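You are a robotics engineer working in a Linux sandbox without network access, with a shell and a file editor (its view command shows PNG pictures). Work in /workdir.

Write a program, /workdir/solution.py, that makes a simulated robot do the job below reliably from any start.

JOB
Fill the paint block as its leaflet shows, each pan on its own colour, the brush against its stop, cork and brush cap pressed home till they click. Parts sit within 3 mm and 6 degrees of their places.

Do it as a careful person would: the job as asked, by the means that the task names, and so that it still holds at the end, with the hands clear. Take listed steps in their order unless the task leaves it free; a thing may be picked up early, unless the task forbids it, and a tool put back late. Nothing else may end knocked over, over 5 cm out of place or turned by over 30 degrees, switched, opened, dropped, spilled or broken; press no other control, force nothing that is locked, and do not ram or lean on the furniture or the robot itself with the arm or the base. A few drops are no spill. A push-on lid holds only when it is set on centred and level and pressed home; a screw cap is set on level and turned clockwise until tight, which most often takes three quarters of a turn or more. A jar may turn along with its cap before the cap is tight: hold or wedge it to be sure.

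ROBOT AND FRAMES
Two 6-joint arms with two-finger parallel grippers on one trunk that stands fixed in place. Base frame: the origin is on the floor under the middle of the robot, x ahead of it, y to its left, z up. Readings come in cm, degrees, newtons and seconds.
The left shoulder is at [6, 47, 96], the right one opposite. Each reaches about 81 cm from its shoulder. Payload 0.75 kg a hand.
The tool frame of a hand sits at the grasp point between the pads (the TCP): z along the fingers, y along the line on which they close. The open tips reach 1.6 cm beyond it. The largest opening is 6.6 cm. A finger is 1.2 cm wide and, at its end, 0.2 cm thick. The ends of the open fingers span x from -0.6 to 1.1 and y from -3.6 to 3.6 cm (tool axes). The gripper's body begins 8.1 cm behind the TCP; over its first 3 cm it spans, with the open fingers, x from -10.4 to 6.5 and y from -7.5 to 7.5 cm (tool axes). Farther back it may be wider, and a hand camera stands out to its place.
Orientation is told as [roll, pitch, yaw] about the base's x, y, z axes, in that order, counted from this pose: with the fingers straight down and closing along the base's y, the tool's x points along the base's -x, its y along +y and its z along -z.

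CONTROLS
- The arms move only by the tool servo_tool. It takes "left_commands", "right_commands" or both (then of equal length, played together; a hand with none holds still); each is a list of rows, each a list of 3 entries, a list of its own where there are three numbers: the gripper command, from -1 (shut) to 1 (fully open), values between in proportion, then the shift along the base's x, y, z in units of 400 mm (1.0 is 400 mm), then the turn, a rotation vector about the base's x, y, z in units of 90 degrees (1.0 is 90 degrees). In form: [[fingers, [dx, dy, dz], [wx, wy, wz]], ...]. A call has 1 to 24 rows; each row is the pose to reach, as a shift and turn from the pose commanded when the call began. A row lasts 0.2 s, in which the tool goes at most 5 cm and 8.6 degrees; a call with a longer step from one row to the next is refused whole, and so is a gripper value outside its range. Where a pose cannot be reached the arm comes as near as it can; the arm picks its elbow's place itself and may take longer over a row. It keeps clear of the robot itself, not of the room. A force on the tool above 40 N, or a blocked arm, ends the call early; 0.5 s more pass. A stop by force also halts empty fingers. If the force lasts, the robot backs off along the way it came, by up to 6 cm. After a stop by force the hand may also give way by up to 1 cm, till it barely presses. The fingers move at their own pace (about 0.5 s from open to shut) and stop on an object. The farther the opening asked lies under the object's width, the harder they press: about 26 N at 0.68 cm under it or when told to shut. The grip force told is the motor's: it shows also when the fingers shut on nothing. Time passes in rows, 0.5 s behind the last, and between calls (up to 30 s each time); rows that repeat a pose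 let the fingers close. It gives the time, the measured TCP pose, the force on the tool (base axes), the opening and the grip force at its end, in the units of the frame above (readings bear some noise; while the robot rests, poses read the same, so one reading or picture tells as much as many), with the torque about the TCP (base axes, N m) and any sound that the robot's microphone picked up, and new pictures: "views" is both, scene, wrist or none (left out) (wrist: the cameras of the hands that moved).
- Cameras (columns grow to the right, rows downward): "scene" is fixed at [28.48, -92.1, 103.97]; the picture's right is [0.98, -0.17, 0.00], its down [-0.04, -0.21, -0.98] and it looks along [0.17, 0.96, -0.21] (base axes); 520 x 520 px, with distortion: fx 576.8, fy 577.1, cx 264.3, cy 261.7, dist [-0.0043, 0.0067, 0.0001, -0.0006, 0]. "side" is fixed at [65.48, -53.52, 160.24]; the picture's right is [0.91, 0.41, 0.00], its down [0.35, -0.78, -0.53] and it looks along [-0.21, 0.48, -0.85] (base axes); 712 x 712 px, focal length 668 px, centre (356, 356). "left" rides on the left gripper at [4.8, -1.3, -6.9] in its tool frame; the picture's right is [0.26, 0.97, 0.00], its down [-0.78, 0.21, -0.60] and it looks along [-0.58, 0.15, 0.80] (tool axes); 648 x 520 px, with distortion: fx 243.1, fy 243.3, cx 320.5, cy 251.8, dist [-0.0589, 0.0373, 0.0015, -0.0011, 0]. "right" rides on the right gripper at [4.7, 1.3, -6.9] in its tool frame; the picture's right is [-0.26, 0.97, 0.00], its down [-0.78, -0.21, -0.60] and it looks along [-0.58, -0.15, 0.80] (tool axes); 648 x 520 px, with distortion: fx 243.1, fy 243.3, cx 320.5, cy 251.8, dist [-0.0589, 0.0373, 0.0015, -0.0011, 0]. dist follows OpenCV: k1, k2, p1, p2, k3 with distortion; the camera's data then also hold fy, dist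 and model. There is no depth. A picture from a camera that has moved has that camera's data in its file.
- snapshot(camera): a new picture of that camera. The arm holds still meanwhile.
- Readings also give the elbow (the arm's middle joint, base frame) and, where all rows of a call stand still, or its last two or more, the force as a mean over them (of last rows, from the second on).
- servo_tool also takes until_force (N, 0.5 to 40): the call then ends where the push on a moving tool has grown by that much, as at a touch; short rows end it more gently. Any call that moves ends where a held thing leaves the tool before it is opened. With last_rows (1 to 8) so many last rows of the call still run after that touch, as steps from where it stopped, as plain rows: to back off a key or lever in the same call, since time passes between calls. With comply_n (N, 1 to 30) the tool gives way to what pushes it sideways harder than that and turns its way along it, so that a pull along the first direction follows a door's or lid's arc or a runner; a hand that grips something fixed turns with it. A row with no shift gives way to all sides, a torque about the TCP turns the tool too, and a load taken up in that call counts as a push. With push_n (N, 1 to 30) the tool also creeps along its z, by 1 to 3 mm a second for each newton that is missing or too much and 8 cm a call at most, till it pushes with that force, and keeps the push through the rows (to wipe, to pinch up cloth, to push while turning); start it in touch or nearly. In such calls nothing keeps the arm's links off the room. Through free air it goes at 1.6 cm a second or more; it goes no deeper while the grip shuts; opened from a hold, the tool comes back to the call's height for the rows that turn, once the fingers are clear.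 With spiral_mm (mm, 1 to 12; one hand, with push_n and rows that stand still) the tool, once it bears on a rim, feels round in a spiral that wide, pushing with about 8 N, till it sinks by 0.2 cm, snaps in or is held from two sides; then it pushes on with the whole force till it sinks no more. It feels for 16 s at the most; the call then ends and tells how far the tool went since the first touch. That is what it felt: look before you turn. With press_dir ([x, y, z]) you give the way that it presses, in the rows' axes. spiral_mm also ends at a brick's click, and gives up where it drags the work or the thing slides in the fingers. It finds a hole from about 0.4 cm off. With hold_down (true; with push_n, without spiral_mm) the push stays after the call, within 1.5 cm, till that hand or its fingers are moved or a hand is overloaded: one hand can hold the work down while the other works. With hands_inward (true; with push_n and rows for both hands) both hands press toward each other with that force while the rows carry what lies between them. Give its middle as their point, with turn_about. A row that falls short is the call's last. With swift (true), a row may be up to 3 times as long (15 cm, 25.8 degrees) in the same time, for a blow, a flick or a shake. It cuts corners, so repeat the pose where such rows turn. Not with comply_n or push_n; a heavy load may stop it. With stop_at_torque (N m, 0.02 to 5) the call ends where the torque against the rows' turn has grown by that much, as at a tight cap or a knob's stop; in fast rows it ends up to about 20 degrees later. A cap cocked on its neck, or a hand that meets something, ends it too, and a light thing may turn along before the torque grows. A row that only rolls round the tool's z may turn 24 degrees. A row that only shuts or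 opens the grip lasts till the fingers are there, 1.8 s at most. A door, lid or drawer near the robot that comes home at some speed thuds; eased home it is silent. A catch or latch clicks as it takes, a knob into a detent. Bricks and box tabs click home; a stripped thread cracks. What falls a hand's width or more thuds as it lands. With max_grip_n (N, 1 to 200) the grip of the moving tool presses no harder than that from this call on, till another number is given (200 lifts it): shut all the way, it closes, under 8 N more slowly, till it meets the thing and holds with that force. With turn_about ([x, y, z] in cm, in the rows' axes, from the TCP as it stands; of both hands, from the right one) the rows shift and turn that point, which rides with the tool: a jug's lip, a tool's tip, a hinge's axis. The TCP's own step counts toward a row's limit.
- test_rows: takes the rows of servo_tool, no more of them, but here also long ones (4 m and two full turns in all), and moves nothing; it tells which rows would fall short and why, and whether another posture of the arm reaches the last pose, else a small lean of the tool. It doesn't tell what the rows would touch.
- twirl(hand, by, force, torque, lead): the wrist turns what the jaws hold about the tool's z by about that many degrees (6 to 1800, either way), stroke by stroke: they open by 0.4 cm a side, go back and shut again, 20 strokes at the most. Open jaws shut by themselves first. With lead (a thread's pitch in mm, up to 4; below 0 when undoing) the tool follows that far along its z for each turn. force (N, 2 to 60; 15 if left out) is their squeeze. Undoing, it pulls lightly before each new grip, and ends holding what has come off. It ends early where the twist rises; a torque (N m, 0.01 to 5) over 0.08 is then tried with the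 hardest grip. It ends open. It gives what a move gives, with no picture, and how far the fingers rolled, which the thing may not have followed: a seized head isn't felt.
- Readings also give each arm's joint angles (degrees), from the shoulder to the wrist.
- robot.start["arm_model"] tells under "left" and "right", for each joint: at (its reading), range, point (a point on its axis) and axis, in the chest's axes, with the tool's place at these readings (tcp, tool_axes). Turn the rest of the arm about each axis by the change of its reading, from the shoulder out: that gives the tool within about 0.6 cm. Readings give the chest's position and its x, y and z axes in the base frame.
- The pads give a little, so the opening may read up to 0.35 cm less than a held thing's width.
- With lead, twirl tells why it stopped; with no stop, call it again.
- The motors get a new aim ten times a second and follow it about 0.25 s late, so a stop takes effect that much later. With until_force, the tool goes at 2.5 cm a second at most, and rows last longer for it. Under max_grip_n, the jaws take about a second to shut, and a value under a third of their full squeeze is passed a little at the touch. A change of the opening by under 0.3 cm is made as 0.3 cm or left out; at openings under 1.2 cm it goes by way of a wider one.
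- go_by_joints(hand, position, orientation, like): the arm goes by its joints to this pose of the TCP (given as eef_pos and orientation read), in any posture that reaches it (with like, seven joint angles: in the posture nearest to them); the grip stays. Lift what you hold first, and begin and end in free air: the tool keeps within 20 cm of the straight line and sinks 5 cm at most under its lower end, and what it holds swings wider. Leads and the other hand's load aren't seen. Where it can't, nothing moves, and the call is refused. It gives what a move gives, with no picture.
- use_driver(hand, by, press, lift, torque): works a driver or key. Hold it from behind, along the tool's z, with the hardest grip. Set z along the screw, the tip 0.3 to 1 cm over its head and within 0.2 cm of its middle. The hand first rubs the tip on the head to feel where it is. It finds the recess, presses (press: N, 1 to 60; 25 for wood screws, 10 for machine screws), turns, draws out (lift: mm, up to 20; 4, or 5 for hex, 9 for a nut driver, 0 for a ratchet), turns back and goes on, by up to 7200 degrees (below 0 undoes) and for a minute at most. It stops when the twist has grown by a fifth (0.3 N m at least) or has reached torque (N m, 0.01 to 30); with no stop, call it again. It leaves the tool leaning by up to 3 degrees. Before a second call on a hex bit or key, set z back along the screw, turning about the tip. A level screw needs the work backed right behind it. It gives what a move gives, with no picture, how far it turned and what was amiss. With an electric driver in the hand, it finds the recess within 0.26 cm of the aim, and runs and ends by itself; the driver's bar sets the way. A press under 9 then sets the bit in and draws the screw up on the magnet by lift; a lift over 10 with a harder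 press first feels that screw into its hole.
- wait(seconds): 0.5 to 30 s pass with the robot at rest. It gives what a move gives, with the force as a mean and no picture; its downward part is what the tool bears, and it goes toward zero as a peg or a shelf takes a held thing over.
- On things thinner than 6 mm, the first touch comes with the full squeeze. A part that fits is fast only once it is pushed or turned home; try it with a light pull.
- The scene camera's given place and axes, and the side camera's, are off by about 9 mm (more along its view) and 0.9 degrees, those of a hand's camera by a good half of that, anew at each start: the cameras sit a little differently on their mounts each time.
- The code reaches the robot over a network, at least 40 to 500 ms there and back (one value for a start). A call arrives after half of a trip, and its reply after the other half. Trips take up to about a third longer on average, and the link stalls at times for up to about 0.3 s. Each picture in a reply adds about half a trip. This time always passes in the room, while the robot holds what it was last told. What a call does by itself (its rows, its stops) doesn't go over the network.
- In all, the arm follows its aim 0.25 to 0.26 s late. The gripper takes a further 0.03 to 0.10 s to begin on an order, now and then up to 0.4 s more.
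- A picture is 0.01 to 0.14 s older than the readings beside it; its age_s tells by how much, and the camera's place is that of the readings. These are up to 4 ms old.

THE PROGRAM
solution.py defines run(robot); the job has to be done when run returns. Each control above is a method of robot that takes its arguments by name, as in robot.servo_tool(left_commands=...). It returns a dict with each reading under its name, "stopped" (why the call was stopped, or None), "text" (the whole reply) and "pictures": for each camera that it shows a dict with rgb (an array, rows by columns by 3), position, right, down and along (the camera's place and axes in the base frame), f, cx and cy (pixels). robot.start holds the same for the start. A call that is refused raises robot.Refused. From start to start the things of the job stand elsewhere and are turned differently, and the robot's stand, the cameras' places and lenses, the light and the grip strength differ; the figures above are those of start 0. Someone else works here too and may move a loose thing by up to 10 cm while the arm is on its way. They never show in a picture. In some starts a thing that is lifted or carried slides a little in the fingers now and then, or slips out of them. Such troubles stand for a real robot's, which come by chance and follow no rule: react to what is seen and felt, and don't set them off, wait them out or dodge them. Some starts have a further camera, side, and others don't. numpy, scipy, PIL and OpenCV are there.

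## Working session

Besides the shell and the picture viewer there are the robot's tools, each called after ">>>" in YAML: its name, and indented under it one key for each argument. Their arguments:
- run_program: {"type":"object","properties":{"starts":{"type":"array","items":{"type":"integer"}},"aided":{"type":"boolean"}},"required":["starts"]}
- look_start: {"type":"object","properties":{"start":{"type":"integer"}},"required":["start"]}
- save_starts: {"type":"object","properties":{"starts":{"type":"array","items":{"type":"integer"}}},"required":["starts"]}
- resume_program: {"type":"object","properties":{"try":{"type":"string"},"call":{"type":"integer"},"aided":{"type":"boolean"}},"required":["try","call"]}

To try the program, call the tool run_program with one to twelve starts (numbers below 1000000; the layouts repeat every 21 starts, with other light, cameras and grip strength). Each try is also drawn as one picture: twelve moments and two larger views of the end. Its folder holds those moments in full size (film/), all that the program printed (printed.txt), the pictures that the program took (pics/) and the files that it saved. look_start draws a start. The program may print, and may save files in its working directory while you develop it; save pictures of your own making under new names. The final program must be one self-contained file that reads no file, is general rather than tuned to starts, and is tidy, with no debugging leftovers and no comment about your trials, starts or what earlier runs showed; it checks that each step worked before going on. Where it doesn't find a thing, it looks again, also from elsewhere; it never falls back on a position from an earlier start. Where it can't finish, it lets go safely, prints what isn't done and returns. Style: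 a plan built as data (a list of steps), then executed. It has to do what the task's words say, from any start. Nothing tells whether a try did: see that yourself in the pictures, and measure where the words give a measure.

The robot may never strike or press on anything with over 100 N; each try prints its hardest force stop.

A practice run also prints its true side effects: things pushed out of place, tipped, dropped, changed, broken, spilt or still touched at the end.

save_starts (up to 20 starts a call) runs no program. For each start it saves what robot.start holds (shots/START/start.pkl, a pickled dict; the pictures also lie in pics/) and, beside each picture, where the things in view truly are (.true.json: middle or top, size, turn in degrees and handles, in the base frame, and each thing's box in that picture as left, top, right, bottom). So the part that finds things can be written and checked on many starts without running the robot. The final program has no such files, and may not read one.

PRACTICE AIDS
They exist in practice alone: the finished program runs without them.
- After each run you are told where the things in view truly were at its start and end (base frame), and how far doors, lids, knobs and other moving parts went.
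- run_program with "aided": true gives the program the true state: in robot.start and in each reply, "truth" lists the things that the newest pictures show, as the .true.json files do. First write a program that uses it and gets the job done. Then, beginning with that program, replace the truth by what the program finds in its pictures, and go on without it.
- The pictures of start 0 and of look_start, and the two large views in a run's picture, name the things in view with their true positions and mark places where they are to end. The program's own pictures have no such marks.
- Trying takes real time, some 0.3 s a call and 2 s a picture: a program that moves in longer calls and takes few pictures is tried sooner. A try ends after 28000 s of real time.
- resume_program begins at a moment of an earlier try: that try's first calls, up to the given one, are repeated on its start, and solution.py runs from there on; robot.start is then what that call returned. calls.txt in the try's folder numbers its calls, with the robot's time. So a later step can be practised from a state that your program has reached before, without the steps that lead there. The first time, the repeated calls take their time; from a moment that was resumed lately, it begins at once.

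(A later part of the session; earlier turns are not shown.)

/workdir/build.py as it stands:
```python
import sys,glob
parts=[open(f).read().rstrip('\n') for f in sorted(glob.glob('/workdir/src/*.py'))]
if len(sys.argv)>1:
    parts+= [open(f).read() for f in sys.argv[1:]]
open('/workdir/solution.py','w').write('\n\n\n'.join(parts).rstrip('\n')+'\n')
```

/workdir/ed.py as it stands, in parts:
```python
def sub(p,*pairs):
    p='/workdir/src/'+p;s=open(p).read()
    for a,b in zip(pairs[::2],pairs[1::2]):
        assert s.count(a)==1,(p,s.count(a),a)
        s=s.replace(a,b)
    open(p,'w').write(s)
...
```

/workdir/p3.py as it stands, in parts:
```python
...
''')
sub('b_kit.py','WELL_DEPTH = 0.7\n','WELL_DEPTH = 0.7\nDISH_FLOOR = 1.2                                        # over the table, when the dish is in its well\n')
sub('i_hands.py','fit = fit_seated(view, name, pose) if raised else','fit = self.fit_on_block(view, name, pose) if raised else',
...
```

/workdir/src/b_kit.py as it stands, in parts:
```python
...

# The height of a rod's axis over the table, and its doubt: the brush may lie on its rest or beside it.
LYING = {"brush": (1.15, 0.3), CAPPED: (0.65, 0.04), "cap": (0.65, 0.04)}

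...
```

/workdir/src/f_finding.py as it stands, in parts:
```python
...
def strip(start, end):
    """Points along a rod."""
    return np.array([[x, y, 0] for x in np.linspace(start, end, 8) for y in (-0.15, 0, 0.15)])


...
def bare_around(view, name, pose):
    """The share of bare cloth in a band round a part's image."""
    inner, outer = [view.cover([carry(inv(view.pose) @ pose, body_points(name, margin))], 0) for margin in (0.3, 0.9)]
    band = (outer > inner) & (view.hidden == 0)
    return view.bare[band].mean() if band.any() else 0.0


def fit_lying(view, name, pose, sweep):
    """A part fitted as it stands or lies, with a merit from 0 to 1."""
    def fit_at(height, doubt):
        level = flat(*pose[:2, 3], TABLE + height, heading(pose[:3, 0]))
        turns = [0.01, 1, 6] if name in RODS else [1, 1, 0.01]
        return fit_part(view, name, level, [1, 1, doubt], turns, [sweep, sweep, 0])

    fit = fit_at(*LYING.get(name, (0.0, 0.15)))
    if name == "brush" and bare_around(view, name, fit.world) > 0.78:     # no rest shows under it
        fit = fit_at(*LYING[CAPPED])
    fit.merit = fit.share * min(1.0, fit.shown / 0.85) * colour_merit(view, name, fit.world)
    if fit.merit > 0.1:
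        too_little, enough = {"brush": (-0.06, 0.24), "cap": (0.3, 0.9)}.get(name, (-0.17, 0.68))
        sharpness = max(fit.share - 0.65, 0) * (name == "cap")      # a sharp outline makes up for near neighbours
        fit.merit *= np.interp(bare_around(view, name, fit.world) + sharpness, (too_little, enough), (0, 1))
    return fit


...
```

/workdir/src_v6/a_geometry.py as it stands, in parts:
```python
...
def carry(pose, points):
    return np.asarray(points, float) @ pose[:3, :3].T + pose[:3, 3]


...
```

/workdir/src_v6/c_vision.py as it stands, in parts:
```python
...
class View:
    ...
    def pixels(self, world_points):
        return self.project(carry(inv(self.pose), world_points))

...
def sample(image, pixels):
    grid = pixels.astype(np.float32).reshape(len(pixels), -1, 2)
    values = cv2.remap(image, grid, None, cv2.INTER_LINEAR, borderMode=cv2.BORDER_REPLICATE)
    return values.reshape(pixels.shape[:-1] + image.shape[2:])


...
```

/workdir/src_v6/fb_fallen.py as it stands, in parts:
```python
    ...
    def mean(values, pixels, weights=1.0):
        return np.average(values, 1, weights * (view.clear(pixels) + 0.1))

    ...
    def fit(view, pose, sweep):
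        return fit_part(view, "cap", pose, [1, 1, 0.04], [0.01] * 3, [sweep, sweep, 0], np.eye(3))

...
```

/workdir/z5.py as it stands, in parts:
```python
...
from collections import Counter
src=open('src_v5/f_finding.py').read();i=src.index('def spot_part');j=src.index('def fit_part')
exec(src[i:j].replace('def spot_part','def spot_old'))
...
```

```bash
cd /workdir && python - <<'E'
from ed import *
sub('f_finding.py','''    if name == "brush" and bare_around(view, name, fit.world) > 0.78:     # no rest shows under it
''','''    if name == "brush" and not shows_rest(view, fit.world):
''','''def fit_lying(view, name, pose, sweep):''','''def shows_rest(view, pose):
    """Whether the brush lies on its rest, which hides the cloth on both sides of its handle."""
    sides = [view.pixels(carry(pose, strip(-3.5, 0.5) + (0, y, -0.6))) for y in (-1.3, 1.3)]
    return all(sample(view.bare, pixels).mean() < 0.4 for pixels in sides)


def fit_lying(view, name, pose, sweep):''')
sub('b_kit.py','''# The height of a rod's axis over the table, and its doubt: the brush may lie on its rest or beside it.
LYING = {"brush": (1.15, 0.3),''','''# The height of a rod's axis over the table, and its doubt; the bare brush's is that on its rest.
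LYING = {"brush": (1.18, 0.13),''')
E
cat x_drop.py; cat src/j_block.py src/g_bench.py
```

```text
# stress test: the fingers let go in mid-carry now and then
_rng=[];_dropped={}
_fo2=Arm.follow
def _dropper(arm,path,*a,**k):
    if not _rng:_rng.append(np.random.default_rng(int(abs(arm.robot.start['left_eef_pos'][0]*1000+arm.robot.start['right_eef_pos'][1]*77))+DROP_SEED))
    r=_rng[0]
    if arm.part and sys._getframe(1).f_code.co_name=='travel' and len(path)>8 and _dropped.get(arm.part,0)<1 and r.random()<DROP_P.get(arm.part,DROP_P['pan']):
        _dropped[arm.part]=1
        aims=arm.aims_for(path);n=int(r.integers(4,min(len(aims)-1,21)));batch=aims[:n+2];c=arm.commands(batch)
        for row in next(iter(c.values()))[n-1:]:row[0]=float(min((span(arm.part,arm.hold)+.5)/OPEN*2-1,1))
        arm.parked=False;arm.note(arm.robot.servo_tool(**c,views='none'),batch[-1])
        log('DROPPED',arm.part,'row',n,'of',len(aims),(arm.pose@arm.held)[:3,3]);print('(let go of',arm.part,')')
        _fo2(arm,[arm.joints],rest=3,free=False)
        raise Trouble('the held thing left the tool')
    return _fo2(arm,path,*a,**k)
Arm.follow=_dropper
DROP_SEED=7;DROP_P=dict(pan=.13,dish=.3,pot=.5,cork=.5,brush=.35,cap=.7)
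# ---------------------------------------------------------------- drawing the block within easy reach

STEADY = np.array([-8.4, BED, 0.0])                     # where the left hand holds the block down
WALLS = [(np.array(WELLS[a][:2]), np.array(WELLS[b][:2]), {a, b}) for a in PAINT for b in PAINT
         if 0 < norm(np.subtract(WELLS[a], WELLS[b])) < 6.5]


def beyond_block(places, points):
    """How far points lie outside the block when it stands at these places."""
    offsets = points[:, 0] + 1j * points[:, 1] - (places[..., :1] + 1j * places[..., 1:2])
    offsets = offsets * np.exp(-1j * places[..., 2:])
    return np.hypot(np.maximum(abs(offsets.real) - BLOCK_HALF[0], 0), np.maximum(abs(offsets.imag) - BLOCK_HALF[1], 0))


def extent(step):
    """How far a step of the block's place moves its edge."""
    return norm(step[..., :2], axis=-1) + 12 * abs(step[..., 2])


def routes_from(place, front):
    """Routes of two straight legs to places where the brush's bed faces the robot: start, corner and end."""
    yaw = np.clip(wrap(place[2] + np.pi / 2), -0.17, 0.17) - np.pi / 2
    yaw = place[2] + wrap(yaw - place[2])
    ends = np.array([(*place[:2], yaw), *product(front + np.arange(9.5, 22, 1.5), range(-16, 9, 2), [yaw])])
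    shares = np.array(list(product((0, 0.5, 1), repeat=3)))
    corners = place + shares * (ends[:, None] - place)
    return np.stack(np.broadcast_arrays(place, corners, ends[:, None]), 2)


def course(routes):
    return np.concatenate([np.linspace(routes[..., k, :], routes[..., k + 1, :], 8, axis=-2) for k in (0, 1)], -2)


class Dragging(Hands):
    """The far wells are at the edge of the arms' reach, so the block is drawn nearer before it is filled."""

    def efforts(self, ends):
        """For each place of the block: the work with each round part if it is left or set aside, and the rest."""
        def lean(arm, point):
            return arm.lean_for(np.array([carry(block_at(end), point) for end in ends]))

        left, aside = {}, {}
        for name in set(GRIP_HEIGHTS) & set(self.loose):
            leans = np.array([lean(arm, HOMES[name][:3, 3]) for arm in self.arms])
            strain = 0.04 * np.maximum(leans - 10, 0) + 0.5 * np.maximum(leans - 20, 0)
            far = np.array([[arm.lean_for(self.loose[name][:3, 3]) > STEEPEST - 3] for arm in self.arms])
            left[name], aside[name] = (strain + far).min(0), strain.min(0) + 1
        rest = sum(0.5 * np.maximum(lean(arm, point) - most, 0) for arm, point, most in (
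            (self.right, HOMES["brush"][:3, 3], 12), (self.right, (3, BED, 0), 0), (self.left, STEADY, 28)))
        return left, aside, rest

    def best_route(self):
        """The route that makes the least work in all, and the parts that stand in its way."""
        place = self.survey.place
        routes = routes_from(place, self.bench.front)
        places = course(routes)
        fixed = (self.relief("block", *(set(SIZES) - {"brush"})) > 0).astype(np.uint8)
        border = MAP[fixed > cv2.erode(fixed, disc(CELL))][::4]
        border = border[norm(border[:, :2] - (place[:2] + (self.bench.front + 12, 0)) / 2, axis=1) < 30]
        room = np.array([beyond_block(each, border).min(-1) for each in places])
        left, aside, rest = self.efforts(routes[:, 0, 2])
        legs = extent(np.diff(routes, axis=2))
        costs = (rest[:, None] + (0.02 * legs + 0.5 * (legs > 1.0)).sum(-1)
                 + 10 * np.maximum(np.minimum(room[..., 0], 1.5) - 0.2 - room.min(-1), 0)
                 + 2 * np.maximum(self.bench.front + 9 - places[..., 0].min(-1), 0))
        blocked = {}
        for name in set(self.loose) - {"brush"}:
            radius = 2.2 if name == "cap" else SIZES[name][0]
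            clear = beyond_block(places, self.loose[name][None, :2, 3])[..., 0] - radius
            blocked[name] = clear.min(-1) < np.minimum(clear[..., 0] - 0.2, 0.9)
            costs += np.where(blocked[name], *(each.get(name, np.full(len(rest), usual))[:, None]
                                               for each, usual in ((aside, 2), (left, 0))))
            costs += 100 * blocked[name] * (name in self.stuck)
        best = np.unravel_index(costs.argmin(), costs.shape)
        return routes[best], [name for name in blocked if blocked[name][best]]

    def draw_block_near(self):
        if self.station is not None and (extent(self.survey.place - self.station) < 4 or len(self.seated) > 6):
            return
        self.find_lost()
        for _ in range(30):
            route, in_way = self.best_route()
            legs = extent(np.diff(route, axis=0))
            if legs.sum() < 1.5:
                self.station = self.survey.place
                return
            if in_way:
                swept_over = relief_of([carry(block_at(place), BLOCK_BODY) for place in course(route)])
                name = max(in_way, key=lambda name: abs(self.loose[name][1, 3]) - self.loose[name][0, 3])
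                self.set_aside(name, block_at(route[2]), grown(swept_over, 0.5) > 0)
            else:
                self.drag(route[1] if legs[0] > 1.0 else route[2])
            self.find_lost()
        raise Trouble("the block doesn't come near")

    def best_stroke(self, goal):
        """The pinch of a wall between two wells that takes the block farthest: arm, hold, opening and end place."""
        places = np.linspace(self.survey.place, goal, 9)
        blocks, relief, strokes = np.array([block_at(place) for place in places]), self.relief("block"), []
        for a, b, names in WALLS:
            for lean in range(-10, 41, 10) if not names & self.seated else ():
                hold = tool_at(np.r_[(a + b) / 2, -0.3], heading(b - a) - np.pi / 2, np.radians(lean))
                tools = blocks @ hold
                crowded = crowding(shifted(tools, UP * 0.3), relief, norm(b - a))
                for arm in self.arms:
                    good = (arm.spare(tools) > 0.6) & (crowded < 10)
                    last = np.argmin(np.r_[good, False]) - 1
                    if last > 0:
                        cost = 0.05 * abs(lean) + 0.1 * norm(a + b) + 0.5 * arm.parked - 0.3 * norm(b - a) - 2 * last
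                        strokes.append((cost, arm, hold, norm(b - a) - 0.1, tools[:last + 1], places[last]))
        for _, arm, hold, opening, tools, end in sorted(strokes, key=lambda stroke: stroke[0]):
            joints = [arm.joints_for(tool) for tool in tools]
            if all(each is not None for each in joints) and abs(np.diff(joints, axis=0)).max() < 0.5:
                return arm, hold, opening, end
        raise Trouble("the block can't be pinched")

    def drag(self, goal):
        """One stroke toward a place."""
        arm, hold, arm.width, end = self.best_stroke(goal)
        before = self.survey.place
        self.travel(arm, shifted(self.block @ hold, UP * 4), look=True)
        if self.look(arm).block is None:
            self.find_block(arm)
            return
        if self.lost or extent(self.survey.place - before) > 2:
            return
        arm.descend(self.block @ hold, 0.8)
        wall = arm.width + 0.1 - 2.9
        if abs(arm.grip(0) - wall) > 0.4:
            raise Trouble("the block's wall is not between the fingers")
        hold = inv(self.block) @ arm.pose
        count = int(extent(end - self.survey.place) / 0.7) + 2
        try:
            arm.follow(arm.through([block_at(place) @ hold for place in np.linspace(self.survey.place, end, count)]),
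                       rest=2, free=False)
        finally:
            self.survey.place = place_of(arm.pose @ inv(hold))
            self.survey.loosen(2.0)
        press({arm: np.zeros(3)})
        arm.grip(wall + 2)
        arm.lift(5, look=True)
        if self.track_block(hand_view(arm), slack=2.0) is None:
            self.find_block(arm)
# ---------------------------------------------------------------- a map of the table

CELL = 0.25
MAP_LOW, MAP_HIGH = np.array([20.0, -70.0]), np.array([92.0, 56.0])
MAP = np.stack(np.meshgrid(*map(np.arange, MAP_LOW, MAP_HIGH, [CELL] * 2), [TABLE], indexing="ij"), -1)[:, :, 0]
CLUTTER = 2.5                                           # the height taken for whatever is not known
LEAFLET_WIDTH, LEAFLET_SLOPE = 42.0, 2.3


def cells(points):
    index = np.clip(np.rint((points[..., :2] - MAP_LOW) / CELL), 0, np.array(MAP.shape[:2]) - 1).astype(np.int32)
    return index[..., 0], index[..., 1]


def disc(radius):
    return cv2.getStructuringElement(cv2.MORPH_ELLIPSE, (2 * round(radius / CELL) + 1,) * 2)


def grown(layer, radius):
    return cv2.dilate(layer.astype(np.float32), disc(radius))


def room_in(free):
    """How far each cell is from the nearest one that is not free."""
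    return cv2.distanceTransform(free.astype(np.uint8), cv2.DIST_L2, 5) * CELL


def relief_of(bodies):
    """The heights over the table of convex bodies, each given by points that span it."""
    heights = np.zeros(MAP.shape[:2], np.float32)
    for points in sorted(bodies, key=lambda points: points[:, 2].max()):
        outline = cv2.convexHull(np.stack(cells(points)[::-1], -1))
        cv2.fillConvexPoly(heights, outline, float(points[:, 2].max() - TABLE))
    return heights


def headroom(relief, tools, points):
    """How far the lowest of a hand's points stays above a relief, for each of the tool's poses."""
    world = points @ np.swapaxes(tools[..., :3, :3], -1, -2) + tools[..., None, :3, 3]
    return (world[..., 2] - TABLE - relief[cells(world)]).min(-1)


def paper_white(colours, cloth):
    ratios = np.log((colours + 1) / np.minimum(COLOURS["dish"] * cloth / CLOTH, 255))
    return (np.ptp(ratios, axis=-1) < 0.12) & (ratios.mean(-1) > -0.45)


def leaflet_relief(paper):
    """The heights of the leaflets that stand where the map shows wide patches of paper.

    A whole one hides a stretch of the table that is wider than itself, so it is cut to the width of its foot.
    """
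    _, labels, stats, _ = cv2.connectedComponentsWithStats(
        cv2.morphologyEx(paper.astype(np.uint8), cv2.MORPH_OPEN, disc(0.5)))
    heights = np.zeros(paper.shape, np.float32)
    for label in 1 + np.flatnonzero(stats[1:, cv2.CC_STAT_WIDTH] * CELL > 12):
        depth = np.maximum.accumulate((labels == label) & (MAP[..., 0] > 50)).cumsum(0) * CELL
        foot = np.flatnonzero(depth[-1] > np.median(depth[-1, (labels == label).any(0)]) - 2.0)
        if np.ptp(foot) * CELL > LEAFLET_WIDTH:
            depth[:, :foot[0]] = depth[:, foot[-1] + 1:] = 0
        np.maximum(heights, depth * LEAFLET_SLOPE, out=heights)
    return heights


class Bench:
    """Where the table's cloth is free of everything but the kit, and how high the other things stand."""

    def __init__(self, views, kit):
        seen, bare, white = np.zeros((3,) + MAP.shape[:2])
        for view in views:
            pixels = view.pixels(MAP)
            shown = view.clear(pixels) & (norm(MAP - view.pose[:3, 3], axis=-1) < 48)
            seen += shown
            bare += shown * sample(view.bare.astype(np.float32), pixels)
            open_to_view = view.clear(pixels, view.cover([carry(inv(view.pose), body) for body in kit]))
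            white += shown * open_to_view * paper_white(sample(view.smooth, pixels), view.cloth)
        kit = relief_of(kit)
        self.leaflet = leaflet_relief((white > 0.4 * seen) & (grown(kit, 0.5) == 0))
        cloth = (bare > 0.3 * seen) | (grown(kit, 1.5) > 0) | (grown(kit, 3.0) > CLUTTER)
        self.cloth = (cv2.morphologyEx(cloth.astype(np.uint8), cv2.MORPH_CLOSE, disc(0.75)) > 0) & (self.leaflet == 0)
        self.front = np.percentile(MAP[..., 0][bare > 0.5 * seen + 0.5], 1)
        self.cloth &= MAP[..., 0] > self.front
        self.clutter = ~self.cloth & (MAP[..., 0] > self.front + 1.5)


def hand_points(opening, margin=0.0):
    """Points on the fingers, the gripper's body and its cameras, in the tool's frame."""
    points = []
    for rise in (0, 0.4, 0.8, 1.3, 2, 3, 4.5, 6.5):
        xs = np.linspace(-0.24 - 0.35 * rise - margin, 0.76 + 0.2 * rise + margin, 4)
        ys = opening / 2 + np.array([0, 0.25 + 0.42 * rise + margin])
        points += [(x, side * y, TIP[2] - rise) for x in xs for y in ys for side in (-1, 1)]
    points += [(x, y, -7.8 + margin) for x in (-3.5, 0, 3.5) for y in np.linspace(-7.5, 7.5, 7)]
    points += [(x, y, z + margin) for y in (-2.5, 0, 2.5)
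               for x, z in ((-10.7 - margin, -11), (-10.7 - margin, -7.8), (-7, -7.8), (5.3, -6.2), (6.5, -7.8))]
    return np.array(points)


def crowding(tools, relief, opening):
    """A cost for each of the tool's poses that grows as the hand comes near other things; endless if they touch."""
    return sum(np.where(headroom(relief, tools, hand_points(opening, margin)) < -0.3, cost, 0.0)
               for margin, cost in ((0.2, np.inf), (0.55, 12.0), (1.0, 4.0)))


def cheapest(arm, tools, costs, relief, opening, reserve=0.0):
    """Of these poses of the tool, the cheapest that the arm reaches with its hand clear: its cost and index."""
    spare = arm.spare(tools)
    costs = costs + 30 * np.maximum(0.2 - spare, 0) + crowding(tools, relief, opening)
    costs = np.where(spare > reserve, costs, np.inf)
    reached = (k for k in np.argsort(costs) if costs[k] < np.inf and arm.joints_for(tools[k]) is not None)
    best = next(reached, None)
    return (np.inf, None) if best is None else (costs[best], best)
```

```bash
cd /workdir && python build.py dev_log.py && awk 'length>120' src/*.py | head; wc -l solution.py; python -c "import ast;ast.parse(open('solution.py').read())"; ls
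```

```text
2586 solution.py
a.png
b.png
base.py
build.py
c.png
cols.pkl
cols_far.pkl
dev.py
dev.txt
dev_log.py
dl.sh
e1.py
e10.py
e11.py
e2.py
e3.py
e4.py
e5.py
e6.py
e7.py
e8.py
e9.py
ed.py
g1.py
g2.py
g3.py
g4.py
g5.py
g6.py
g7.py
g8.py
judge.py
kshow.py
kv.py
lib.py
lv.py
m1.py
m2.py
m3.py
m4.py
m5.py
m6.py
m7.py
m8.py
maps.py
mont.py
mouths.pkl
mouths2.pkl
my
o1.txt
o2.txt
p1.py
p2.py
p3.py
p4.py
pics
q1.py
q10.py
q11.py
q12.py
q13.py
q14.py
q15.py
q16.py
q17.py
q18.py
q19.py
q2.py
q20.py
q21.py
q22.py
q23.py
q24.py
q3.py
q4.py
q5.py
q6.py
q7.py
q8.py
q9.py
rp.py
runs
shots
smap.py
solution.py
solution_030.py
src
src_v0
src_v1
src_v2
src_v3
src_v4
src_v5
src_v6
start0
sv.py
t1.py
t10.py
t11.py
t2.py
t3.py
t4.py
t5.py
t50.py
t51.py
t52.py
t53.py
t54.py
t55.py
t56.py
t57.py
t58.py
t58b.py
t58c.py
t59.py
t5b.py
t6.py
t60.py
t61.py
t62.py
t63.py
t7.py
t8.py
t9.py
u1.py
u2.py
u3.py
u4.py
u5.py
u6.py
v1.py
v2.py
v3.py
v4.py
v5.py
v6.py
v7.py
w1.py
w2.py
w3.py
w3_src.py
w4.py
w5.py
w6.py
w7.py
w8.py
x1.py
x2.py
x3.py
x4.py
x5.py
x6.py
x7.py
x_cap.py
x_capdrop.py
x_capend.py
x_drop.py
x_skew.py
x_top.py
xcommon.py
y1.py
y10.py
y2.py
y3.py
y4.py
y5.py
y6.py
y7.py
y8.py
y9.py
z1.py
z10.py
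z11.py
z12.py
z1_0.pkl
z1_1.pkl
z2.py
z3.py
z3_0.pkl
z3_1.pkl
z4.py
z5.py
z6.py
z7.py
z7a.txt
z7b.txt
z8.py
z9.py
```

```bash
cd /workdir && python build.py && wc -l solution.py && grep -n "open(\|pickle\|dev_log\|truth" solution.py | head; cp -r src src_v7; cp solution.py solution_038.py; cat judge.py
```

```text
2485 solution.py
import numpy as np,sys
# block x y yaw | yellow orange red pink purple blue green brown black pot dish brush cork cap (x y)
H=[(-7.2,5.6),(-2.8,5.6),(1.6,5.6),(-7.2,1.2),(-2.8,1.2),(1.6,1.2),(-7.2,-3.2),(-2.8,-3.2),(1.6,-3.2),(6.6,5),(6.6,-1.6),(-.3,-6.7),(6.6,5),(4.5,-6.7)]
H=np.array(H)@[1,1j]
for l in sys.stdin:
    v=np.array(l.split(),float)
    if not len(v):continue
    P=v[4:].reshape(-1,2)@[1,1j];b=v[1]+1j*v[2]
    a=min(np.radians(v[3]+np.arange(-.5,.51,.05)),key=lambda a:(abs((P-b)*np.exp(-1j*a)-H)**2).sum())
    d=(P-b)*np.exp(-1j*a)-H
    print(int(v[0]),'worst %.2f'%abs(d).max(),'brush',np.round(d[11],2),'cap',np.round(d[13],2),'brush-cap %.2f'%abs(P[11]-P[13]))
```

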